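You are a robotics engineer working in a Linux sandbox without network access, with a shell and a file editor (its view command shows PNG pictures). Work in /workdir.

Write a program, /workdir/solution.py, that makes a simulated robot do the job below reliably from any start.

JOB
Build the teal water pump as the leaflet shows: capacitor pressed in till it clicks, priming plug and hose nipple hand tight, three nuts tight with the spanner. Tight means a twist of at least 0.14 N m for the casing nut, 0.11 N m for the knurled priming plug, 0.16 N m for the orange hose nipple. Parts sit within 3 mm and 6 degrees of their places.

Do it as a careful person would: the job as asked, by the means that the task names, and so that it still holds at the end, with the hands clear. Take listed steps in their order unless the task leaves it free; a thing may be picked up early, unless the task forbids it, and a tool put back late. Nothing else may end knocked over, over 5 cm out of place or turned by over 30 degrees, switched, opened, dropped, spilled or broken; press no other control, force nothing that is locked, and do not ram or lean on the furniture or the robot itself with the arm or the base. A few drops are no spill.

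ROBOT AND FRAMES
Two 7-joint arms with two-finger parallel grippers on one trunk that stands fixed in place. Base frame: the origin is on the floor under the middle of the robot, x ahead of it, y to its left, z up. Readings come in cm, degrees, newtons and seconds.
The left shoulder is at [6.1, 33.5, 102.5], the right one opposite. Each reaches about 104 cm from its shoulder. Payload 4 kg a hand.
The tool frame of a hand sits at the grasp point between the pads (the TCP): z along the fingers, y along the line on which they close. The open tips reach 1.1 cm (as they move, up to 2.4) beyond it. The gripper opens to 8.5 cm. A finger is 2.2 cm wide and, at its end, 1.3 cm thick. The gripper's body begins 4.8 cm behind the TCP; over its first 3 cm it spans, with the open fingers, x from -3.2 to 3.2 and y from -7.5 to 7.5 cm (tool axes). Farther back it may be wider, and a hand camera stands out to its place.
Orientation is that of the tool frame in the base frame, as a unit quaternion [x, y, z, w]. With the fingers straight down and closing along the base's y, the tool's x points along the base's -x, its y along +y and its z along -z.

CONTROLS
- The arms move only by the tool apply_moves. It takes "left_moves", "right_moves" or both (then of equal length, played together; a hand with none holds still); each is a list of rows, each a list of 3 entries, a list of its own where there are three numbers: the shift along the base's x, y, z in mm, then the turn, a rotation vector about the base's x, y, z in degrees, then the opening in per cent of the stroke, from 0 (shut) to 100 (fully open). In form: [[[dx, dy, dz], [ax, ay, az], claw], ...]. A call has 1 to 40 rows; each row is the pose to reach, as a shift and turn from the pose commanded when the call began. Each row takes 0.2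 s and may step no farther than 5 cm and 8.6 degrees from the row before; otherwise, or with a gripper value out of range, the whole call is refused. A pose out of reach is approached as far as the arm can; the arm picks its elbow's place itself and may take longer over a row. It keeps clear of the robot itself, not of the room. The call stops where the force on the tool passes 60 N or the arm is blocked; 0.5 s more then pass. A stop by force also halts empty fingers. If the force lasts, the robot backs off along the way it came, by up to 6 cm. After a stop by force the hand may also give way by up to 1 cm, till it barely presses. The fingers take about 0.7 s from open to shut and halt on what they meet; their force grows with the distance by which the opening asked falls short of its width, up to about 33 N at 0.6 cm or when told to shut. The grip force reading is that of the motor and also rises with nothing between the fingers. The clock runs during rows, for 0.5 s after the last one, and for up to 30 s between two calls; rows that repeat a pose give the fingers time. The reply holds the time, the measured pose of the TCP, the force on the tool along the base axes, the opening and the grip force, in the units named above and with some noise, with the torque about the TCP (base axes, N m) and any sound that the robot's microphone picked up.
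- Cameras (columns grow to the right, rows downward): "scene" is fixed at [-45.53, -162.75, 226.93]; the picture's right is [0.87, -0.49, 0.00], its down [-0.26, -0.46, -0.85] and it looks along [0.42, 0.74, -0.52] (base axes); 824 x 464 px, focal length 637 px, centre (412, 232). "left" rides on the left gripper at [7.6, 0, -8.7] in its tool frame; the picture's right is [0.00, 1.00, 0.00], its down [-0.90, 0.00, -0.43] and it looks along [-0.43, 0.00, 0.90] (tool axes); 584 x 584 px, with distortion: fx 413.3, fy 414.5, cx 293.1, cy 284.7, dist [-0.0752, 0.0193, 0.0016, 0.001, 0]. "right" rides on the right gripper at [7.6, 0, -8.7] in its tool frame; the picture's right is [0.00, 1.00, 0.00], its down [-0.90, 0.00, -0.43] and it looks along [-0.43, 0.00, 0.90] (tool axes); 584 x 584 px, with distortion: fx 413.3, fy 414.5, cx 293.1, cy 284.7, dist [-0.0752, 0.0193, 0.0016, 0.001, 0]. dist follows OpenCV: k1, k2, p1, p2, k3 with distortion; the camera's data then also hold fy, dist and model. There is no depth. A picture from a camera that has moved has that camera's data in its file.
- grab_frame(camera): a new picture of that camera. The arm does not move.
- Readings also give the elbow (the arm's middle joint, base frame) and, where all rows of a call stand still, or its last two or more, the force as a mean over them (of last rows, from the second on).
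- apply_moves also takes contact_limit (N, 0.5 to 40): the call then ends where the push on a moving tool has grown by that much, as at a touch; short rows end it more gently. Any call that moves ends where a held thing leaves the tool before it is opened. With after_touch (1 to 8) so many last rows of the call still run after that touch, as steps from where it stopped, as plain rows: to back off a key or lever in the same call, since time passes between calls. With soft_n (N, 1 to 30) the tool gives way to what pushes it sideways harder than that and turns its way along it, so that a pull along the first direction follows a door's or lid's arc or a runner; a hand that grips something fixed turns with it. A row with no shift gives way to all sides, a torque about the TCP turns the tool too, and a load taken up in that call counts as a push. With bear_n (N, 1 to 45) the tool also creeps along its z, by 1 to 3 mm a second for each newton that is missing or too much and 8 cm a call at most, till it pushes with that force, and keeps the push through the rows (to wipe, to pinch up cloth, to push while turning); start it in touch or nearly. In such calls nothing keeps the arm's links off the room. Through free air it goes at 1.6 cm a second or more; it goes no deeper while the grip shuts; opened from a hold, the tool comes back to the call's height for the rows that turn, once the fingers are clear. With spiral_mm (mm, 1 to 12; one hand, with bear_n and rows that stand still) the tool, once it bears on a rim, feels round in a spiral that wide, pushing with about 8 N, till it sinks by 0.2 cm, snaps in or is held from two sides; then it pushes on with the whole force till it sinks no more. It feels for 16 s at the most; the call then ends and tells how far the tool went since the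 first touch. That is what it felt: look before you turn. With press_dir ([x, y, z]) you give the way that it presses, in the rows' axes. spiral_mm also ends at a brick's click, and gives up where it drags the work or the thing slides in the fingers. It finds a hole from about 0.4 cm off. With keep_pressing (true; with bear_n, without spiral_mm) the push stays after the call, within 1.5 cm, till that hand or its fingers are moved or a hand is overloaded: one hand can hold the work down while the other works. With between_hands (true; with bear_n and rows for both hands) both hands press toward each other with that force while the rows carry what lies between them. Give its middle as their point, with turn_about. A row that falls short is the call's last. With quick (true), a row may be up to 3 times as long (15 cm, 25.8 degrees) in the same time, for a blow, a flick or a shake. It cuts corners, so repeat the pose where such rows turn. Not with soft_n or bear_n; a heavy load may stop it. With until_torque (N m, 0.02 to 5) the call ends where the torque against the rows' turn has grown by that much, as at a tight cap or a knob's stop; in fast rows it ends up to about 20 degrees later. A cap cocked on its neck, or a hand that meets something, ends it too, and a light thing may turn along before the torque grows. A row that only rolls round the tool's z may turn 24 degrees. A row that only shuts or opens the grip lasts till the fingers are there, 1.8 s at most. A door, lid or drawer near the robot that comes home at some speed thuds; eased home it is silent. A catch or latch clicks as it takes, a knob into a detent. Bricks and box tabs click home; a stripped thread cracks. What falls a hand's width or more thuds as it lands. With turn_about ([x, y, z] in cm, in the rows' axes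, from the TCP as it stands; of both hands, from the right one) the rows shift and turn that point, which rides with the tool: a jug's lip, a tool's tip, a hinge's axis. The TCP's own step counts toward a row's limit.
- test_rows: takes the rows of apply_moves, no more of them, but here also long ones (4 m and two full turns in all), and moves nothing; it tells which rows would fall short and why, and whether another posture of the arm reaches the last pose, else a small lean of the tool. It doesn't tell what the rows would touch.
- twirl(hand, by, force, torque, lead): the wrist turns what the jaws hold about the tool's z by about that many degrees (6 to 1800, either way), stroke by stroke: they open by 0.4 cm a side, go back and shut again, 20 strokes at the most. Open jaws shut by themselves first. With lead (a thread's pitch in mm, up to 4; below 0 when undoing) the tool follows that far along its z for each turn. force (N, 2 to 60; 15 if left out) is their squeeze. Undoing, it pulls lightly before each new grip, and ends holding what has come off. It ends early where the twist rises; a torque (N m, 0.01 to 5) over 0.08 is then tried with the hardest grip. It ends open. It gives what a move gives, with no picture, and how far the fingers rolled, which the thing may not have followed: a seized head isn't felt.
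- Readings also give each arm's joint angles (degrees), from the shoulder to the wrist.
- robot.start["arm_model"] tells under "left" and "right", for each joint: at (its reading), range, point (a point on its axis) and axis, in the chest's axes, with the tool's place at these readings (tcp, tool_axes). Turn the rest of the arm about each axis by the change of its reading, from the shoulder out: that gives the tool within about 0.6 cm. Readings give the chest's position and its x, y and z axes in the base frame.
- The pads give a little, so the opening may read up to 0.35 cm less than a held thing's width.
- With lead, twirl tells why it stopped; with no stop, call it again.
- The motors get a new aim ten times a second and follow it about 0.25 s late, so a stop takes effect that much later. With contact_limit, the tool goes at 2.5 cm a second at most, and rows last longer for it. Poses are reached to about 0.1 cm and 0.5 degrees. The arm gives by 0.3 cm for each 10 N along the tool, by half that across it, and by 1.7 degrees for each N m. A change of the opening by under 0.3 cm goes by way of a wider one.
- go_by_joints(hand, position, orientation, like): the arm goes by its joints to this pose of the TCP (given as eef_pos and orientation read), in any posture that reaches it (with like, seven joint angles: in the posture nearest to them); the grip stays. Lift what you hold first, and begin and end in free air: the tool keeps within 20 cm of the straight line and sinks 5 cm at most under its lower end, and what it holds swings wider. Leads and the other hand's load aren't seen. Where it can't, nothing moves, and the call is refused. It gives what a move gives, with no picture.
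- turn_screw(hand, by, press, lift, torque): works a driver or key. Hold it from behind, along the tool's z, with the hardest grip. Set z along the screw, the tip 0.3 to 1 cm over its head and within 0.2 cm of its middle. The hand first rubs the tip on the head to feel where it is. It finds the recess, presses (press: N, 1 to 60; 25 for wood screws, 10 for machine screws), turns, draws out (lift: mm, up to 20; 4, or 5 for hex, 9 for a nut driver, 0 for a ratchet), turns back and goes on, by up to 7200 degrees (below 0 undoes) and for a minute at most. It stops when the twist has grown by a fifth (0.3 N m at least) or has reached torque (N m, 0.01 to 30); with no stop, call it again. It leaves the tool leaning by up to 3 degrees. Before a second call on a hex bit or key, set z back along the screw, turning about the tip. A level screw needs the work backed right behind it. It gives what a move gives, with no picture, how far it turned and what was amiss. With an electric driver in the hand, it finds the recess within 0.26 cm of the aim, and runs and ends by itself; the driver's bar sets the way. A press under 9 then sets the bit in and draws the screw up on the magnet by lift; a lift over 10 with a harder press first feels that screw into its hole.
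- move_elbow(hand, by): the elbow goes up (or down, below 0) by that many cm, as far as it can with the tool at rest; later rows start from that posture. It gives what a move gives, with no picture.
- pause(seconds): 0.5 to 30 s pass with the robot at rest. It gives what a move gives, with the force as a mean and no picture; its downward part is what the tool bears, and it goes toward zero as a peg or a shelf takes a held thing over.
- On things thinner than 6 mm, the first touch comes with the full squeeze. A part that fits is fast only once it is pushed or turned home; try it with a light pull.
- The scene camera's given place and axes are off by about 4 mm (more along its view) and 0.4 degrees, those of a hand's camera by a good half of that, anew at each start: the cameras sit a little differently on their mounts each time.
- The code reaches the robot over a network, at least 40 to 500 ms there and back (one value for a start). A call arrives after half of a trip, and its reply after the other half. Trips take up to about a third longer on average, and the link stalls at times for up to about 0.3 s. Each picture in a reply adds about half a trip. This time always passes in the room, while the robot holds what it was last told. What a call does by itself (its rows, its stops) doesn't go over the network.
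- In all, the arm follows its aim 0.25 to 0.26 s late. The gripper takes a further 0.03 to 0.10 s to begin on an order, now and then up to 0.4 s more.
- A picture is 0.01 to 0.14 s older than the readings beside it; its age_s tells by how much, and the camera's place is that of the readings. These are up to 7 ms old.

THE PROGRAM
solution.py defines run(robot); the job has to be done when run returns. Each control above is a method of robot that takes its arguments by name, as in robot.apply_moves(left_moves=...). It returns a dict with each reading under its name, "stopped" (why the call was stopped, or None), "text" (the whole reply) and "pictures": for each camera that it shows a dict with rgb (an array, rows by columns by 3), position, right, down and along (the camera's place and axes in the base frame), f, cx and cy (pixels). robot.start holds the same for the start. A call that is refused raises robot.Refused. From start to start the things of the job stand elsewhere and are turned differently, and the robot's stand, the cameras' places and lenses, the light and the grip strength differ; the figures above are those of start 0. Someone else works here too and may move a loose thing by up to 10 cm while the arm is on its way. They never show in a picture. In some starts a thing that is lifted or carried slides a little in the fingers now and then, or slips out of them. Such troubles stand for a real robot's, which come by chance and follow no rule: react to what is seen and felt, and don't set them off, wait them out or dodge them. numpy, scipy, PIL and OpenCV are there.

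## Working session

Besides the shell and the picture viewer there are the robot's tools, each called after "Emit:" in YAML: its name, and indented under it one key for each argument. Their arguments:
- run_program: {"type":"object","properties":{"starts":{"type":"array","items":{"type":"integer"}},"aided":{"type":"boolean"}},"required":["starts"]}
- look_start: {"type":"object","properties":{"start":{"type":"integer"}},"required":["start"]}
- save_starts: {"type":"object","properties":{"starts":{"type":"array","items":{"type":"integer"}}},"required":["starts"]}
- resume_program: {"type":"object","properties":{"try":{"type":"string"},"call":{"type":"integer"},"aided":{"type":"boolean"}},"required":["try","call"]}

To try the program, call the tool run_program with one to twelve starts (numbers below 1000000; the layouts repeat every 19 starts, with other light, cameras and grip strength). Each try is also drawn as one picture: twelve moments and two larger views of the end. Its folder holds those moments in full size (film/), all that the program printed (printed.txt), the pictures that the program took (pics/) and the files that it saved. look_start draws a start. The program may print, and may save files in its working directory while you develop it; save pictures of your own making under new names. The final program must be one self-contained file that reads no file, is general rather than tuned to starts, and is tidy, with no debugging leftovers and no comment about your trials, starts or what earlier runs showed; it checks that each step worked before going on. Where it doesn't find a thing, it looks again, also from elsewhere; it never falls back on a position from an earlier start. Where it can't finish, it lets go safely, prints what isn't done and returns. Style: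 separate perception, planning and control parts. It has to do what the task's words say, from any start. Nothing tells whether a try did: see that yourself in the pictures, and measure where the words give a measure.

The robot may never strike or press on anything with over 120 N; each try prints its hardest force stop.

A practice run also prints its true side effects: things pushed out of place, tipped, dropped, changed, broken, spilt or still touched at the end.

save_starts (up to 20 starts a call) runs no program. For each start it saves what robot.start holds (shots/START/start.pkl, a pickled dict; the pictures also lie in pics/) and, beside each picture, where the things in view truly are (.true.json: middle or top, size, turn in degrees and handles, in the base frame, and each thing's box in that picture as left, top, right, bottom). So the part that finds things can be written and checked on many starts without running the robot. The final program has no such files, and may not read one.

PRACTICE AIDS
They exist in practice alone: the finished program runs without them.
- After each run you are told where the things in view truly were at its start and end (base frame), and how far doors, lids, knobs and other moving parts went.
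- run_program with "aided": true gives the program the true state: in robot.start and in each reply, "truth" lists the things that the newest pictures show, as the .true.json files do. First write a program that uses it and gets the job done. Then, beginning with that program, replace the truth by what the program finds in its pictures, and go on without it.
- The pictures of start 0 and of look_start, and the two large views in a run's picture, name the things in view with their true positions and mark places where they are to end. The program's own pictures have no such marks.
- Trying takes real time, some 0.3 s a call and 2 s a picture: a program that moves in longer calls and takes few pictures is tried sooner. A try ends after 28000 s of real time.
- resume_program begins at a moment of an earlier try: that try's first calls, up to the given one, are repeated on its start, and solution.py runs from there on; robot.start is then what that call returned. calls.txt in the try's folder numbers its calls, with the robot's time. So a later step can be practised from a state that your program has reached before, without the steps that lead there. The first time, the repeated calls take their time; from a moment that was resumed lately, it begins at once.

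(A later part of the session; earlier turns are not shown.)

```bash
cd /workdir; sed -n 440,870p dev/src/60_job.py
```

```text
        yaw -= yaw_of(self.pump)

        def above(height):
            return self.pump @ upright([*seat.foot[:2], height], yaw)

        passing = self.height + 0.8
        ahead = [self.holding(above(passing)), self.holding(above(seat.foot[2]))]
        if self.look is CLOSED:
            self.find_pump()
            arm.travel(self.holding(above(seat.entry + 2.5)), self.clear(self.hang()), ahead[1:])
        else:
            arm.travel(standoff(ahead[0], 5.0 + part.radius), self.clear(self.hang()), ahead)
            view = arm.look()
            self.sight_pump(view)
            self.check_hold(view)
            arm.move(self.holding(above(passing)))
        view = arm.look()
        self.check_hold(view)
        if part is NUT:
            self.sight_stud(view, above(STUD_TOP))
        return above

    def set_on(self, seat, key=0.0):
        """Brings the carried part to the pump and lowers it into its seat."""
        arm, above = self.arm, self.bring(seat, key)
        depth = seat.reach or seat.foot[2]
        arm.move(self.holding(above(seat.entry + 1.0)), pace=1.5)
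        arm.settle(self.holding(above(seat.entry + 0.25)), 0.045, 4)
        arm.heard = ""
        if depth > seat.entry:
            return
        if self.foot_height() > depth + 1.2:
            arm.lower(self.foot_height() - depth - 0.7, 6, 0.2)
        for force in (5, 10) if seat.reach else (5, 10, 0):
            if force:
                arm.lower(self.foot_height() - depth + 0.6, force, 0.08)
            else:
                arm.feel(8)
            if self.foot_height() < depth + seat.slack:
                return
        arm.move(self.holding(above(max(seat.entry + 1.0, self.foot_height()))), pace=0.8)
        raise Failed("it stops short of its seat")

    def seen_in(self, seat):
        """Looks whether a part sits in its place."""
        view = self.overview(seat.look) if seat.look else self.overview()
        part, expected = seat.part, self.pump @ frame(seat.foot)
        if part.period:
            expected = best_yaw([view], part.outline, expected, min(part.period, 60))
        pose, score = refine([view], part.outline, expected, (0.3, 0.3, 0.5, 2, 2, 3 * bool(part.period)), 0.005)
        proud = pose[2, 3] - expected[2, 3]
        return (score > part.sure and colour_share([view], part, pose) > 0.35 and lean_of(pose) < 5
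                and gap(pose, expected) < 0.25 + 0.4 * max(proud, 0) and -0.65 < proud < seat.proud)

    def lost_at_pump(self, thing):
        return thing.pose is None and not self.carried and thing.near is not None and gap(thing.near, self.pump) < 10

    def fitted(self, seat):
        self.things.remove(self.thing(seat.part))
        self.height = max(self.height, seat.foot[2] + seat.part.height)
        self.look = seat.look or self.look

    def shaft_yaw(self):
        """The turn of the shaft's flat in the housing, seen against the black seal."""
        views = []
        for side in (3.2, -3.2):
            self.arm.travel(view_pose(place(self.pump, [0, side, SHAFT_TOP]), 14.5), self.bench + SHAFT_TOP + 2.5)
            views.append(self.arm.look())
        return wrap(shaft_flat(views, self.pump @ frame(ROTOR_SEAT.foot)) - yaw_of(self.pump))

    def stack(self, seat, station):
        """Puts one part of the stack into its place."""
        arm, part = self.arm, seat.part
        thing = self.thing(part)
        if self.lost_at_pump(thing) and self.seen_in(seat):
            if part is CAPACITOR:
                self.press_again(seat)
            return self.fitted(seat)
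        self.tow(station)
        if not self.carried:
            self.key = self.shaft_yaw() if part is IMPELLER else 0.0
            self.fetch(thing, seat.grip, self.pump @ upright(seat.foot, self.key), seat.period)
        self.set_on(seat, self.key)
        if part is CAPACITOR:
            self.press_home()
        if 3 < abs(self.key) < 40:
            play = np.copysign(5.0, self.key)
            arm.orbit(self.pump[:3, 3], -self.key - play)
            arm.orbit(self.pump[:3, 3], play)
        self.part_with()
        self.release()
        self.height = max(self.height, seat.foot[2] + part.height)
        self.withdraw()
        if not self.seen_in(seat):
            raise Failed("it is not seen in its place")
        return self.fitted(seat)

    def find_flat(self, thing):
        """Looks straight down the impeller's bore for its flat."""
        self.arm.travel(view_pose(thing.pose[:3, 3] + UP * 1.5, 15.5), self.clear())
        self.arm.grip(STROKE)
        view = self.spot(thing)
        thing.pose = with_flat_found(view, thing.pose)

    def press_home(self):
        """Presses the capacitor on until its catch is heard."""
        for force in (9, 13, 0):
            if "snap" in self.arm.heard or "click" in self.arm.heard:
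                return
            if force:
                self.arm.lower(0.8, force, 0.05)
        raise Failed("no click was heard")

    def press_again(self, seat):
        """Presses the shut fingers on a capacitor that stands in its cup, unless it is felt to be home."""
        arm = self.arm
        top = pinch(place(self.pump, seat.foot + UP * CAPACITOR.height), 0.0, 0.0, 10.0, -0.2)
        arm.grip(0.0)
        arm.travel(raised(top, 2.5), self.clear(), [top])
        arm.heard = ""
        arm.lower(3.0, 5)
        if arm.pose[2, 3] > top[2, 3] + 0.2:
            self.press_home()
        self.withdraw()

    # ---------------------------------------------------------------- nuts

    def stud(self, angle, height=0.0):
        return place(self.pump, polar(STUD_CIRCLE, angle, height))

    def sight_stud(self, view, expected):
        """Corrects the pump's place by the end of one stud."""
        pose, score = refine([view], STUD_END, expected, (0.2, 0.2, 0, 0, 0, 0), 0.02)
        if score > 0.4:
            self.pump = shifted(self.pump, (pose - expected)[:3, 3])

    def nut_on(self, angle):
        """The axis of the nut that is seen on a stud, or None."""
        view = self.overview()
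        stud = frame(self.stud(angle, 14.0))
        found = detect([view], NUT, stud[2, 3], around(stud, 0.6), count=2, rise=0.4)
        return self.stud(angle) if found and found[0][1] > NUT.sure else None

    def fit_nut(self, angle):
        """Sets a nut on a stud and runs it down with the fingers until it just bears."""
        arm, thing = self.arm, self.thing(NUT)
        self.tow(SCREWING_PLACE)
        centre = self.nut_on(angle) if self.lost_at_pump(thing) else None
        if centre is None:
            if not self.carried:
                self.fetch(thing, NUT_SEATS[angle].grip)
            self.set_on(NUT_SEATS[angle], angle + yaw_of(arm.pose @ thing.held) - yaw_of(arm.pose))
            centre = np.r_[(arm.pose @ thing.held)[:2, 3], self.bench]
            self.strokes = 0
            self.part_with()
        start = nut_hand(centre, yaw_of(self.pump) + angle)
        done = self.run_down(centre, start)
        self.things.remove(thing)
        if angle != STUD_ANGLES[-1]:
            self.ease_off(centre, done)
        arm.grip(NUT_LOOSE)
        self.withdraw()

    def reach_round(self, start, opening, ahead=()):
        """Brings the open fingers round a part that is on its thread."""
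        arm = self.arm
        arm.grip(opening)
        if np.linalg.norm((start - arm.pose)[:3, 3]) > 2.0:
            arm.travel(raised(start, 2.0), self.clear(), [start, *ahead])
        if arm.move(start, pace=0.3, contact_limit=6) and np.linalg.norm((start - arm.pose)[:3, 3]) > 0.3:
            raise Failed("the fingers met something beside it")

    def run_down(self, centre, start):
        """Turns a nut down, fast at first, then feeling for its seat; tells how far the last stroke went."""
        arm = self.arm
        self.reach_round(start, NUT_LOOSE, [turned(start, -NUT_STROKE, centre)])
        arm.move(start)
        arm.grip(NUT_SHUT)
        limit = self.strokes + NUT_STROKES + 20
        while self.strokes < limit:
            if arm.pose[2, 3] > start[2, 3] + 0.14:
                arm.grip(NUT_LOOSE)
                arm.settle(raised(start, -0.03), 0.05, 2)
                arm.grip(NUT_SHUT)
            if abs(arm.width - 1.35) > 0.3:
                raise Failed("it is not between the fingers")
            if self.strokes < NUT_STROKES - 10:
                if arm.follow((nut_stroke(start, centre) + nut_regrip(start, centre)) * 4, quick=True):
                    raise Failed("the fingers met something beside the nut")
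                self.strokes += 4
            elif (done := self.turn_until_firm(start, centre)) is None:
                arm.follow(nut_regrip(start, centre), quick=True)
                self.strokes += 1
            else:
                return done
        raise Failed("it doesn't take the thread")

    def turn_until_firm(self, start, centre):
        """One stroke on a nut; how far it went if it met resistance, and again right after a fresh grip."""
        arm, done, spin = self.arm, 0.0, 7.6
        while done < NUT_STROKE - 2:
            if not arm.follow(nut_stroke(start, centre, done, 1 + int((NUT_STROKE - done) / spin)), until_torque=0.06):
                break
            before, done = done, -wrap(yaw_of(arm.pose) - yaw_of(start))
            if spin < 7 and done - before < 12:
                return done
            spin = 4.0
            arm.grip(NUT_LOOSE - 0.3)
            arm.grip(NUT_SHUT)
        return None

    def ease_off(self, centre, done):
        """Turns a nut back a little from a stroke that has gone so far."""
        arm = self.arm
        arm.orbit(centre, min(done, NUT_EASE))
        if done < NUT_EASE - 8:
            arm.grip(NUT_LOOSE)
            arm.orbit(centre, -NUT_STROKE)
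            arm.grip(NUT_SHUT)
            arm.orbit(centre, NUT_EASE - done)

    def aim_ring(self, angle, first):
        """Brings the spanner's ring square over a nut, as early in the sweep as the nut's corners allow."""
        arm, thing = self.arm, self.carried
        for count in range(7):
            view = arm.look()
            if count == 0:
                self.check_hold(view)
                if self.spanner_askew():
                    raise Failed("the spanner has shifted in the fingers")
            sight = sight_ring(view, arm.pose @ thing.held, self.stud(angle, STUD_TOP))
            if sight is None:
                self.find_pump()
                raise Failed("the stud doesn't show through the ring")
            spanner, stud, corner = sight
            thing.held = inverse(view.tool) @ spanner
            self.pump = shifted(self.pump, stud - self.stud(angle, STUD_TOP))
            limit = first + np.copysign(1.5, wrap(yaw_of(spanner) - first + 30))
            askew = wrap(limit - (limit - corner) % 60 - yaw_of(spanner))
            miss = (stud - spanner[:3, 3]) * [1, 1, 0]
            if np.linalg.norm(miss) < 0.04 + 0.015 * count and abs(askew) < 1.5 + 0.3 * count:
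                return
            arm.orbit(spanner[:3, 3], askew)
            arm.step(0.8 * miss, hold=3)

    def spanner_askew(self):
        return abs(self.carried.held[2, 0]) > 0.06

    def ring_on(self, angle, first):
        """Lowers the spanner's ring round a nut; where it lands on top, it feels for the way on."""
        arm = self.arm
        for _ in range(3):
            self.aim_ring(angle, first)
            free = arm.force[2]
            arm.step(-UP * (self.foot_height() - 14.4), pace=0.2, hold=3)
            for radius in (0.14, 0.22, 0.0):
                if self.sink_ring(free):
                    return
                if radius:
                    arm.follow(wiggle(raised(arm.aim, 0.02), self.stud(angle), radius), contact_limit=3)
                    arm.wait()
            self.ring_off(angle)
        raise Failed("the ring doesn't go on")

    def sink_ring(self, free):
        """Lowers the ring until it bears on something; tells whether it is round the nut by then."""
        arm = self.arm
        for _ in range(14):
            aside = arm.sidestep()
            if self.foot_height() < NUT_FOOT + 0.2 or (arm.force[2] - free > 1.3 and not aside.any()):
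                break
            arm.step(aside - UP * 0.13 * (arm.force[2] - free < 1.3), hold=3)
        return self.foot_height() < NUT_FOOT + 0.4

    def ring_off(self, angle):
        """Lifts the ring off a nut, and rocks it loose where it binds."""
        arm = self.arm
        for _ in range(4):
            for _ in range(3):
                if arm.sidestep().any():
                    arm.step(arm.sidestep(), hold=3)
            if not arm.step(UP * (STUD_TOP + 0.3 - self.foot_height()), pace=0.15, hold=1, contact_limit=2.5):
                return
            arm.step(-UP * 0.1)
            arm.orbit(self.stud(angle), 2.0, hold=3)
        raise Failed("the ring sticks on the nut")

    def pull(self, centre, last):
        """Turns the spanner in small steps; tells whether the nut holds the twist."""
        arm, twist = self.arm, 0.0
        while twist < NUT_TWIST and wrap(yaw_of(arm.aim @ self.carried.held) - last) > 0:
            step = 3.0 if twist < 0.09 else 1.5
            arm.orbit(centre, -step, hold=3)
            self.spanner_turn += step
            twist = arm.twist(centre)
            if twist > NUT_TWIST:
                arm.wait()
                twist = (twist + arm.twist(centre)) / 2
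        arm.orbit(centre, 2.0 + 8 * max(twist, 0.0), hold=3)
        return twist >= NUT_TWIST

    def tighten(self, angle):
        """Turns a nut with the spanner until it is tight, and notes how far it turned."""
        arm, thing = self.arm, self.thing(SPANNER)
        self.tow(SCREWING_PLACE)
        if self.carried and self.spanner_askew():
            self.put_back()
        if not self.carried:
            self.fetch(thing, SPANNER_GRIP)
        first, last = spanner_sweep(arm.kinematics, self.pump, angle)
        hovers = [self.holding(upright(self.stud(angle, STUD_TOP + 0.3), a)) for a in (first - 30, first, last)]
        arm.travel(hovers[0], self.clear(), hovers[1:])
        for _ in range(10):
            self.ring_on(angle, first)
            tight = self.pull(self.stud(angle), last)
            self.ring_off(angle)
            if tight:
                self.withdraw()
                self.spanner_turns.append(self.spanner_turn)
                self.spanner_turn = 0.0
                return
        raise Failed("it doesn't get tight")

    def go_over_nuts(self):
        """Goes on round the nuts until the other two have stayed tight since the last one was drawn down."""
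        turns = self.spanner_turns
        while len(turns) < 5 or (max(turns[-2:]) > SPANNER_PLAY and len(turns) < 12):
            self.tighten(STUD_ANGLES[len(turns) % 3])

    def stow_spanner(self):
        if not self.carried and self.thing(SPANNER).pose is None:
            self.fetch(self.thing(SPANNER), SPANNER_GRIP)
        if self.carried:
            self.put_back()

    # ---------------------------------------------------------------- fittings

    def start_thread(self, seat):
        """Sets a fitting into its port, gives it its first turn and tries it with a light pull; gives its foot."""
        arm = self.arm
        self.set_on(seat)
        foot = (arm.pose @ self.carried.held)[:3, 3]
        sink = 0.06 + FITTING_LEAD * FIRST_TURN / 360
        arm.follow([(raised(turned(arm.aim, -FIRST_TURN * share, foot), -sink * share), 0.0)
                    for share in np.linspace(0, 1, 23)[1:]])
        for _ in range(6):
            arm.step(UP * 0.1, hold=3)
            if arm.force[2] < -2.5:
                arm.step(-UP * 0.1)
                self.part_with()
                self.threaded = True
                arm.grip(seat.grip.width + 1.0)
                arm.orbit(foot, FIRST_TURN)
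                return foot
        raise Failed("it doesn't take the thread")

    def screw_in(self, seat):
        """Sets a fitting into its port and turns it hand tight."""
        arm, thing = self.arm, self.thing(seat.part)
        self.tow(SCREWING_PLACE)
        if self.threaded:
            self.overview()
            foot = place(self.pump, seat.foot + UP * 0.25)
        else:
            if not self.carried:
                self.fetch(thing, seat.grip)
            foot = self.start_thread(seat)
        self.height = max(self.height, seat.entry + seat.part.height)
        self.reach_round(seat.grip.pose(foot, 0.0), seat.grip.width + 1.0)
        stops = 0
        for _ in range(5):
            arm.call("twirl", hand="left", by=1440, force=15, torque=seat.twist, lead=10 * FITTING_LEAD)
            arm.opening = arm.width
            if arm.width < seat.grip.width / 2:
                self.threaded = False
                raise Failed("it has come out of its port")
            stops = stops + 1 if "rose to the torque" in arm.reply["text"] else 0
            if stops == 2:
                break
        else:
            raise Failed("it doesn't get tight")
        self.withdraw()
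        if not self.seen_in(seat):
            raise Failed("it is not seen in its place")
        self.threaded = False
        self.fitted(seat)

    # ---------------------------------------------------------------- the whole

    def steps(self):
        yield "finding the parts", self.survey
        for seat in (CAPACITOR_SEAT, ROTOR_SEAT, BEARING_SEAT, SHIELD_SEAT, GASKET_SEAT, SEAL_SEAT, IMPELLER_SEAT):
            yield f"fitting the {seat.part.name}", self.stack, seat, STACKING_PLACE
        yield "fitting the casing", self.stack, CASING_SEAT, SCREWING_PLACE
        for number, angle in enumerate(STUD_ANGLES, 1):
            yield f"running down nut {number}", self.fit_nut, angle
        for number, angle in enumerate(STUD_ANGLES, 1):
            yield f"tightening nut {number}", self.tighten, angle
        yield "going over the nuts again", self.go_over_nuts
        yield "putting the spanner back", self.stow_spanner
        for seat in (PLUG_SEAT, NIPPLE_SEAT):
            yield f"screwing in the {seat.part.name}", self.screw_in, seat

    def park(self):
        """Sets down what is still held and takes the hand well clear."""
        if self.carried:
            self.put_back()
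        self.arm.travel(frame(PARKING_PLACE + UP * self.bench, hand_axes(0)), self.clear())


def run(robot):
    job = Job(robot)
    steps = list(job.steps())
    try:
        while steps:
            job.attempt(*steps[0])
            del steps[0]
        print("The pump is built.")
    except Exception as trouble:
        print(f"Stopped ({trouble}). Not done: " + "; ".join(label for label, *_ in steps))
    try:
        job.attempt("taking the hand away", job.park, tries=3)
    except Failed:
        print("The hand could not be taken away.")
```

```bash
cd /workdir; cat dev/src/40_plan.py
```

```text
# ======================================================================================
# Planning
# ======================================================================================

CAMERA_AT = np.array([7.6, 0.0, -8.7])
CAMERA_LOOK = unit([-0.43, 0.0, 0.903])
LEVEL_TILT = 25.5           # at this lean of the hand its camera looks straight down
HAND_BODY = ((-3.8, 3.8), (-3.8, 3.8), (-14.0, -4.8))
HAND_CAMERA = ((5.0, 10.0), (-2.2, 2.2), (-11.5, -7.5))
HAND_WRIST = ((-5.0, 5.0), (-5.0, 5.0), (-35.0, -16.0))
WRIST_BACK = 30.95
WRIST_REACH = 72.3
WRIST_LIMIT = ((37.0, 51.0), (45.0, 56.3))      # x, and the y beyond which the forearm meets door frame or wall


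def view_pose(target, distance, yaw=0.0, tilt=LEVEL_TILT):
    """The hand's pose from which its camera looks at a point."""
    axes = hand_axes(yaw, tilt)
    return frame(target - axes @ (distance * CAMERA_LOOK + CAMERA_AT), axes)


def pinch(point, width, yaw, tilt, depth):
    """The hand's pose with a point between the pads, so far behind the tips."""
    axes = hand_axes(yaw, tilt)
    return frame(point - axes[:, 2] * (tip_reach(width) - depth), axes)


def hand_points(pose, opening):
    return place(pose, np.vstack([box_points(box, 4) for box in (*finger_boxes(opening), HAND_BODY, HAND_CAMERA)]))


@dataclass
class Grip:
    """Where the fingers take a part: its width there, and the height of the tips' lowest corner."""
    width: float
    low: float
    tilt: float = 0.0
    depth: float = 0.4      # how far behind the tips the pads cross the part's axis
    spare: float = 1.6      # how much wider the fingers open to reach round it
    offset: tuple = (0, 0)  # of the fingers from the part's axis: toward the camera, and to the left
    yaw: float = 0.0        # of the hand on the part
    period: float = 0.0     # the turn after which the same grip fits again; 0 for any

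    def pose(self, foot, yaw, tilt=None):
        tilt = self.tilt if tilt is None else tilt
        height = self.low + self.depth * np.cos(np.radians(tilt)) + 1.1 * np.sin(np.radians(abs(tilt)))
        return pinch(foot + turn(UP, yaw) @ [*self.offset, height], self.width, yaw, tilt, self.depth)

    def yaws(self, pose):
        if not self.period:
            return np.arange(-90.0, 91.0, 5.0)
        return wrap(yaw_of(pose) + self.yaw + np.arange(0, 360, self.period))


@dataclass
class Seat:
    """Where a part goes, in the housing's frame."""
    part: Part
    grip: Grip
    foot: np.ndarray        # where its foot ends
    entry: float            # the height of its foot where it begins to go on
    period: float = 0.0     # the turn after which it fits again; 0 for any
    look: Part = None       # how the pump looks from then on, if that changes
    reach: float = 0.0      # if not 0, the height down to which its foot is carried
    slack: float = 0.3      # how far short of that it may stop
    proud: float = 0.4      # how much too high it may look in its place
    twist: float = 0.0      # for a screwed fitting, the torque to give it


CUP_GRIP = Grip(3.68, 3.9, 28, 0.95, 1.8)
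SPANNER_GRIP = Grip(1.35, -0.3, spare=1.05, offset=(-7.6, 0), yaw=180, period=360)

CAPACITOR_SEAT = Seat(CAPACITOR, Grip(3.0, 3.1, 25, 1.1), CUP * [1, 1, 0] + UP * 4.3, CUP[2], proud=1.4)
ROTOR_SEAT = Seat(ROTOR, Grip(1.2, 9.4, 28, 1.6, 2.0), UP * 3.0, 9.8)
BEARING_SEAT = Seat(BEARING, Grip(3.2, 0.15), UP * 11.2, SHAFT_TOP)
SHIELD_SEAT = Seat(SHIELD, Grip(4.15, 2.13), UP * 10.8, SHAFT_TOP, 120, SHIELDED)
GASKET_SEAT = Seat(GASKET, Grip(1.0, -0.45, spare=0.7, offset=(0, -4.0), yaw=-90, period=360),
                   UP * 12.4, 13.9, look=GASKETED, reach=14.15)
SEAL_SEAT = Seat(SEAL, Grip(2.4, 0.3), UP * 13.4, SHAFT_TOP)
IMPELLER_SEAT = Seat(IMPELLER, Grip(5.85, 0.08, spare=1.35, yaw=-6.5, period=60), UP * 14.8, SHAFT_TOP, 360)
CASING_SEAT = Seat(CASING, Grip(3.5, 4.55, 22, 0.55), UP * 12.58, STUD_TOP + 0.15, 360, CLOSED)
PLUG_SEAT = Seat(PLUG, Grip(2.2, 1.05), PLUG_PORT + UP * 11.8, 17.55,
                 reach=17.3, slack=0.6, proud=0.6, twist=0.17)
NIPPLE_SEAT = Seat(NIPPLE, Grip(3.3, 1.2), NIPPLE_PORT + UP * 11.78, 18.75,
                   reach=18.45, slack=0.6, proud=0.7, twist=0.225)

NUT_FOOT = 13.58
NUT_SEATS = {angle: Seat(NUT, Grip(1.3, 0.1, spare=1.0, period=60), polar(STUD_CIRCLE, angle, NUT_FOOT),
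                         STUD_TOP, 180, reach=14.33, slack=0.42) for angle in STUD_ANGLES}
NUT_OFFSET = 0.6            # the pads stand this far outward of a nut that they turn, to clear the casing
NUT_STROKE = 60.0
NUT_STROKES = 36            # from the start of the thread to the seat
NUT_EASE = 45.0             # a nut is turned back so far from its seat, lest it tip the casing
NUT_SHUT, NUT_LOOSE = 0.9, 1.9
NUT_TWIST = 0.26
SPANNER_PLAY = 12.0         # how far the spanner turns on a nut that is already tight
SPANNER_ROOM = {0.0: (-80, 112), 120.0: (-112, 112), -120.0: (-112, 80)}   # from a stud's outward line
FITTING_LEAD = 0.17
FIRST_TURN = 130.0          # that starts a fitting's thread
LIFT_SPARE = 1.5            # how much wider than a fallen part the fingers open

STACKING_PLACE = upright((73.5, 30.3, 0), 0.0)
SCREWING_PLACE = upright((69.9, 36.5, 0), -66.0)
PARKING_PLACE = np.array([52.0, 30.0, 28.0])
TOW_PIVOT = np.array([1.7, 0.0, 0.0])
TOW_TURN = 36.0


def clearance(pose, opening, obstacles):
    """How far the hand stays from things given as points with all below them solid."""
    near = obstacles[np.linalg.norm((obstacles - pose[:3, 3])[:, :2], axis=1) < 14]
    apart = hand_points(pose, opening)[:, None] - near
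    return float(np.maximum(np.linalg.norm(apart[..., :2], axis=2), apart[..., 2]).min(initial=9.0))


def choose_grasp(kinematics, grip, pose, obstacles, goal=None, period=0.0, shun=(), ground=None):
    """The hand's yaw and lean for taking a part, so that it can also be brought to a goal.

    shun: grasps that have failed.
    ground: what stands round a part that is not on its holder.
    """
    foot, opening, options = pose[:3, 3], grip.width + grip.spare, []
    heading = kinematics.heading(foot) if period else max(0.0, kinematics.heading(foot))
    for lean in (0, 6, 12, 20):
        tilt, yaws = grip.tilt + lean, grip.yaws(pose)
        levels = [grip.pose(foot, yaw, tilt) for yaw in yaws]
        hands = np.array([hand_points(tipping(pose) @ level, opening) for level in levels])
        overlaps = ground.overlap(hands) if ground else np.zeros(len(yaws))
        for yaw, level, hand, overlap in zip(yaws, levels, hands, overlaps - overlaps.min()):
            grasp = tipping(pose) @ level
            poses = [raised(grasp, 4)]
            cost = 2000 * (lean + overlap) + wrap(yaw - heading * bool(tilt)) ** 2
            cost += 2e4 * (hand_points(level, opening)[:, 2].min() - hand[:, 2].min())
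            if goal is not None and period:
                carried = upright(goal[:3, 3], yaw_of(pose) + wrap(yaw_of(goal) - yaw_of(pose), period))
                poses.append(raised(carried @ inverse(pose) @ grasp, 3))
                cost += yaw_of(poses[1]) ** 2
            if all(kinematics.reaches(p) and abs(yaw_of(p)) < 125 for p in poses):
                cost += 1e5 * max(0.0, 0.6 - clearance(grasp, opening, obstacles))
                cost += 5e4 * sum(abs(wrap(yaw - yaw_of(other), 180)) < 25 for other in shun)
                options.append((cost, yaw, tilt))
        if options and min(options)[0] < 2000 * (lean + 6):
            break
    if not options:
        raise Failed("it lies out of the arm's reach")
    return min(options)[1:]


class Ground:
    """How high things stand on the bench: the holders, the known things, and the walls."""

    def __init__(self, maps, earlier, bodies, bench):
        def shows(test, pictures):
            return np.any([test(image) & clear for image, clear in pictures], 0)

        holders = ~shows(is_mat, maps) & (~shows(is_mat, earlier) | shows(is_wood, maps))
        heights = 1.5 * cv2.medianBlur(holders.astype(np.uint8), 5)
        for points in bodies:
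            hull = cv2.convexHull(self.cells(points)[:, ::-1].astype(np.int32))
            patch = cv2.fillConvexPoly(np.zeros_like(heights), hull, points[:, 2].max() - bench)
            heights = np.maximum(heights, cv2.dilate(patch, np.ones((7, 7))))
        heights[MAP_XS > 88.0] = heights[:, MAP_YS > 60.0] = 99.0
        self.bench, self.tops = bench, bench + heights

    @staticmethod
    def cells(points):
        cells = np.round((points[..., :2] - [MAP_XS[0], MAP_YS[0]]) / MAP_STEP).astype(int)
        return np.clip(cells, 0, [len(MAP_XS) - 1, len(MAP_YS) - 1])

    def overlap(self, points):
        """How deep points reach into things, summed."""
        cells = self.cells(points)
        return np.clip(self.tops[cells[..., 0], cells[..., 1]] + 0.1 - points[..., 2], 0, 2).sum(-1)


@dataclass
class Lift:
    """A way to take a fallen part, and the lean of the hand that sets it down again."""
    grasp: np.ndarray
    width: float
    tilt: float
    cost: float

    def points(self, pose):
        return np.vstack([hand_points(pose, self.width + LIFT_SPARE), place(pose, box_points(HAND_WRIST, 5))])


def waist(part, pose):
    """The middle of a part's thickest piece, and its width."""
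    radius, low, high = max(part.solid.cylinders)
    return place(pose, UP * (low + high) / 2), 2 * radius


def lifts(part, pose):
    """Ways to turn a fallen part: upright if the hand can lean that far, else only onto its side."""
    (point, width), axis = waist(part, pose), pose[:3, 2]
    tipping_angle = np.degrees(np.arctan2(part.solid.cylinders[0][0], part.height / 2))
    settles = tipping_angle - 8 if tipping_angle > 45 else 0.0      # from this lean it drops onto its foot
    ends = ((0, settles, 0), (90, 0, 40), (-90, 0, 40))
    period = 180 if part.solid.reversible else 360
    yaws = np.arange(-150, 151, 30) if axis[2] < -0.9 else bearing_of(axis) + np.array([0, 180])
    rolls = (0, -12, 12, -22, 22) if abs(axis[2]) < 0.45 else (0,)
    for yaw, tilt, depth in itertools.product(yaws, (-35, -28, -14, 0, 14, 28, 45, 62), (1.0, 0.6, 0.25)):
        lean = np.degrees(np.arctan2(axis @ polar(1, yaw), axis[2]))
        for (end, slack, cost), turns, roll in itertools.product(ends, (-period, 0, period), rolls):
            needed = tilt + lean + turns - end
            setting = np.clip(np.clip(needed, -28, 62), needed - slack, needed + slack)
            if -35 <= setting <= 78 and not (end and part is IMPELLER):
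                cost += max(0, setting - 62) + 0.1 * (abs(tilt) + abs(needed - setting)) + 0.6 * abs(roll) - 4 * depth
                yield Lift(turned(pinch(point, width, yaw, tilt, depth), roll, point, axis), width, setting, cost)
    if abs(axis[2]) < 0.45 and 2 < part.height < 6.5:
        for side, tilt, depth in itertools.product((90, -90), (-20, 0, 20, 40), (0.8, 0.3)):
            grasp = pinch(place(pose, UP * part.height / 2), part.height, bearing_of(axis) + side, tilt, depth)
            yield Lift(grasp, part.height, tilt, 50 + 0.1 * abs(tilt) - 4 * depth)


def choose_lift(kinematics, part, pose, ground, shun, clear):
    """The best way to take a fallen part; shun: grasps that have failed."""
    def cost(lift):
        again = sum(np.linalg.norm(turn_between(lift.grasp, grasp)) < 13 for grasp in shun)
        return lift.cost + 1000 * again + 8 * ground.overlap(lift.points(lift.grasp))

    options = [lift for lift in lifts(part, pose)
               if all(hand_points(lift.grasp, lift.width + spare)[:, 2].min() > ground.bench + 0.05
                      for spare in (0, LIFT_SPARE))]
    for lift in sorted(options, key=cost):
        if kinematics.can_descend(lift.grasp, clear):
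            return lift
    raise Failed("it lies out of the arm's reach")


def choose_drag(kinematics, part, pose, ground, clear):
    """The pose of the shut fingers on top of a part that can't be taken, and a shift that draws it into the open."""
    body = place(pose, part.solid.edges.points if part.solid else part.body)
    middle = waist(part, pose)[0] if part.solid else pose[:3, 3]
    foot, top = np.r_[middle[:2], body[:, 2].min()], np.ptp(body[:, 2])
    room = np.vstack([ring(part.radius + margin, 0.2).points for margin in (1.0, 2.5, 4.0)]) + foot
    lengths = (4.0, 8.0) if foot[2] < ground.bench + 0.6 else (4.0,)
    options = []
    for yaw, tilt in itertools.product(range(-120, 121, 30), (15, 35, 60)):
        hand = Grip(0.0, top, tilt, 0.0, offset=(0.8 * np.cos(np.radians(tilt)), 0)).pose(foot, yaw)
        swept = np.vstack([hand_points(hand, 0.0), place(hand, box_points(HAND_WRIST, 5)), body + 0.3 * UP])
        for length, direction in itertools.product(lengths, range(0, 360, 20)):
            shift = polar(length, direction)
            plumb = pinch(foot + shift + 6 * UP, 0.0, 0.0, 0.0, 0.0)
            cost = sum(ground.overlap(swept + share * shift) for share in (0, 0.15, 0.4, 0.7, 1))
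            cost += 0.5 * ground.overlap(room + shift) + 12 * gap(plumb, kinematics.within_reach(plumb))
            if kinematics.reaches(shifted(hand, shift)) and foot[0] + shift[0] > 52:
                options.append((cost + 0.2 * tilt + 0.03 * abs(yaw) + length, hand, shift))
    for _, hand, shift in sorted(options, key=lambda option: option[0])[:300]:
        if kinematics.can_descend(hand, clear):
            return hand, shift
    raise Failed("it lies out of the arm's reach")


def choose_spot(kinematics, part, pose, lift, ground, clear):
    """The hand's pose that sets a lifted part down on the bare mat, with room to take it up again."""
    spots = np.array(list(itertools.product(np.arange(51, 80, 1.5), np.arange(4, 56, 1.5), [ground.bench])))
    options = []
    for yaw in range(-140, 141, 20):
        hand = frame(rotation=hand_axes(yaw, lift.tilt))
        rest = hand @ inverse(lift.grasp) @ pose
        (point, width), edges = waist(part, rest), place(rest, part.solid.edges.points)
        origin = np.r_[point[:2], edges[:, 2].min()]
        hand, point, edges = shifted(hand, -origin), point - origin, edges - origin
        lying = 80 < lean_of(rest) < 100
        again = pinch(point, width, bearing_of(rest[:3, 2]) * lying, -28 * lying, 0.3)
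        if abs(yaw_of(again)) > 150:
            continue
        points = np.vstack([lift.points(hand), lift.points(again), edges, ring(part.radius + 0.8, 0.2).points])
        for spot, overlap in zip(spots, ground.overlap(points + spots[:, None])):
            if kinematics.reaches(shifted(again, spot + 5 * UP)):
                cost = 8 * overlap + 0.03 * abs(yaw) + 0.1 * gap(frame(spot), pose)
                options.append((cost, shifted(hand, spot)))
    for _, hand in sorted(options, key=lambda option: option[0])[:300]:
        if kinematics.can_descend(hand, clear):
            return hand
    raise Failed("there is no room to set it down")


def standoff(pose, distance):
    """A pose short of another from which the camera sees past the held part."""
    yaw = yaw_of(pose)
    back = shifted(pose, polar(-distance, yaw, 1.5))
    return turned(back, -15 if lean_of(pose) > 168 else 0, back[:3, 3], polar(1, yaw + 90))


def arc(pose, centre, start, end, rows, opening):
    """Waypoints that turn the hand about an upright axis."""
    return [(turned(pose, start + (end - start) * (k + 1) / rows, centre), opening) for k in range(rows)]


def nut_hand(centre, outward):
    """The hand's pose at the start of a stroke on a nut, with its tips just over the casing's ear."""
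    grip = Grip(1.3, NUT_FOOT + 0.13, offset=(NUT_OFFSET if abs(wrap(outward)) < 90 else -NUT_OFFSET, 0))
    return grip.pose(centre, wrap(outward, 180) + NUT_STROKE / 2)


def nut_stroke(start, centre, done=0.0, rows=3):
    """Waypoints that turn a nut, with a light push onto its thread."""
    return arc(raised(start, -0.04), centre, -done, -NUT_STROKE, rows, NUT_SHUT)


def nut_regrip(start, centre):
    """Waypoints that open the fingers, turn them back and shut them on the next pair of flats."""
    back = arc(start, centre, -NUT_STROKE, 0, 3, NUT_LOOSE)
    return [(nut_stroke(start, centre)[-1][0], NUT_LOOSE), *back, back[-1], (start, NUT_SHUT)]


def tow_path(start, goal):
    """Poses of the pump while it is drawn by its cup like a trailer: swivel, roll, swivel."""
    goal = upright([*goal[:2, 3], start[2, 3]], yaw_of(goal))
    first, last = place(start, TOW_PIVOT), place(goal, TOW_PIVOT)
    heading = yaw_of(start) + wrap(bearing_of(first - last) - yaw_of(start), 180)
    corners = [start, goal]
    if abs(place(inverse(start), last)[1]) > 1.6:
        corners[1:1] = [upright(pivot - turn(UP, heading) @ TOW_PIVOT, heading) for pivot in (first, last)]
    poses = []
    for a, b in zip(corners, corners[1:]):
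        count = 1 + int(np.linalg.norm(place(b, CUP) - place(a, CUP)) / 0.5)
        poses += [between(a, b, (k + 1) / count) for k in range(count)]
    return list(itertools.takewhile(lambda p: abs(wrap(yaw_of(p) - yaw_of(start))) <= TOW_TURN, poses))[:37]


def stands_at(pump, goal):
    """Whether the pump stands near enough to a working place."""
    x, y = (pump - goal)[:2, 3]
    return -0.8 < x < 0.7 and abs(y) < 2.2 and abs(wrap(yaw_of(pump) - yaw_of(goal))) < 5.5


def workable(kinematics, pump):
    """Whether the fingers and the spanner can get at all three nuts."""
    hands = [nut_hand(place(pump, polar(STUD_CIRCLE, angle)), yaw_of(pump) + angle) for angle in STUD_ANGLES]
    return (gap(pump, SCREWING_PLACE) < 4.0 and abs(wrap(yaw_of(pump) - yaw_of(SCREWING_PLACE))) < 16
            and all(kinematics.reaches(raised(hand, 2.0)) for hand in hands)
            and all(spanner_sweep(kinematics, pump, angle) for angle in STUD_ANGLES))


def wiggle(start, centre, radius):
    """Waypoints that circle outward and back while they rock about an upright axis."""
    rocked = [turned(start, 3.0 * np.sin(k * np.pi / 2.5), centre) for k in range(1, 31)]
    return [(shifted(pose, polar(radius * np.sin(k * np.pi / 30), 45 * k)), 0.0) for k, pose in enumerate(rocked, 1)]


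def spanner_sweep(kinematics, pump, angle):
    """The directions of the handle, first and last, between which a nut can be turned, or None."""
    outward = yaw_of(pump) + angle
    centre = place(pump, polar(STUD_CIRCLE, angle, STUD_TOP + 1.0))
    low, high = SPANNER_ROOM[angle]
    runs = [[]]
    for handle in outward + np.arange(high, low - 1, -2.0):
        pose = SPANNER_GRIP.pose(centre, handle + 180)
        if kinematics.reaches(pose) and abs(yaw_of(pose)) < 106:
            runs[-1].append(handle)
        elif runs[-1]:
            runs.append([])
    handles = max(runs, key=len)
    if len(handles) < 31:
        return None
    sweeps = [(handles[k], handles[min(k + 35, len(handles) - 1)]) for k in range(max(1, len(handles) - 35))]
    return min(sweeps, key=lambda sweep: abs(wrap(np.mean(sweep) + 180)))


def between(start, end, share):
    rotation = Rotation.from_rotvec(turn_between(start, end) * share, degrees=True).as_matrix()
    return frame(start[:3, 3] + share * (end[:3, 3] - start[:3, 3]), rotation @ start[:3, :3])


class Kinematics:
    """The arm's chain of joints, to choose postures with the elbow up and inboard."""

    def __init__(self, model, chest):
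        self.rest, self.range = np.array(model["at"]), np.array(model["range"])
        self.points, self.axes = np.array(model["point"]) + chest, unit(model["axis"])
        self.tool = frame(np.array(model["tcp"]) + chest, np.array(model["tool_axes"]).T)
        self.shoulder = self.points[1]

    def forward(self, angles):
        rotations = Rotation.from_rotvec(self.axes * (angles - self.rest)[:, None], degrees=True).as_matrix()
        link, points, axes = np.eye(4), [], []
        for point, axis, rotation in zip(self.points, self.axes, rotations):
            points.append(place(link, point))
            axes.append(link[:3, :3] @ axis)
            link = link @ frame(point - rotation @ point, rotation)
        return link @ self.tool, np.array(points), np.array(axes)

    def correction(self, angles, pose, joints):
        """The least change of some joints that brings the tool to a pose, and the miss before it."""
        tool, points, axes = self.forward(angles)
        miss = np.r_[pose[:3, 3] - tool[:3, 3], 30 * np.radians(turn_between(tool, pose))]
        jacobian = np.c_[np.cross(axes, tool[:3, 3] - points), 30 * axes].T * joints
        step = np.degrees(jacobian.T @ np.linalg.solve(jacobian @ jacobian.T + 2 * np.eye(6), miss))
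        return step * min(1, 20 / (np.abs(step).max() + 1e-9)), np.abs(miss).max()

    def solve(self, pose, swivel):
        angles = np.array([0, 45, swivel, 60, 0, 60, np.clip(-yaw_of(pose), -165, 165)], float)
        for _ in range(80):
            step, miss = self.correction(angles, pose, np.arange(7) != 2)
            if miss < 0.05:
                return angles
            angles = np.clip(angles + step, self.range[:, 0] + 2, self.range[:, 1] - 2)
        return None

    def elbow_swing(self, angles, poses):
        """How far the elbow gets outboard of the shoulder while the tool goes through the poses."""
        here, points, _ = self.forward(angles)
        widest = points[3, 1]
        for pose in poses:
            count = 1 + int(np.linalg.norm(turn_between(here, pose)) / 5 + np.linalg.norm((pose - here)[:3, 3]) / 2)
            for k in range(count):
                angles = angles + self.correction(angles, between(here, pose, (k + 1) / count), 1)[0]
            here = pose
            widest = max(widest, self.forward(angles)[1][3, 1])
        return widest - self.shoulder[1]

    def posture(self, pose, ahead=()):
        """Joint angles for a pose that keep the elbow inboard, also through the poses ahead."""
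        for swivel in range(10, 80, 10):
            angles = self.solve(pose, swivel)
            if angles is not None and self.elbow_swing(angles, ahead) < 3.0:
                return angles
        return None

    def can_descend(self, pose, clear):
        """Whether the hand gets down to a pose from the clear height, with the wrist bent."""
        above = raised(pose, 4)
        angles = self.posture(self.aloft(above, clear), [above, pose]) if self.reaches(above) else None
        return angles is not None and abs(angles[5]) > 15 and abs(angles[6]) < 165

    def aloft(self, pose, clear):
        return self.within_reach(raised(pose, max(0.0, clear - pose[2, 3])))

    def reaches(self, pose):
        wrist = place(pose, [0, 0, -WRIST_BACK])
        return np.linalg.norm(wrist - self.shoulder) < WRIST_REACH and wrist[1] < np.interp(wrist[0], *WRIST_LIMIT)

    def heading(self, point):
        return bearing_of(point - self.shoulder)

    def within_reach(self, pose):
        """The pose, drawn off the wall and toward the shoulder on its level as far as needed."""
        for _ in range(200):
            wrist = place(pose, [0, 0, -WRIST_BACK])
            pose = shifted(pose, [0, min(0.0, np.interp(wrist[0], *WRIST_LIMIT) - 0.01 - wrist[1]), 0])
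            if self.reaches(pose):
                break
            pose = shifted(pose, polar(-0.2, self.heading(wrist)))
        return pose
```

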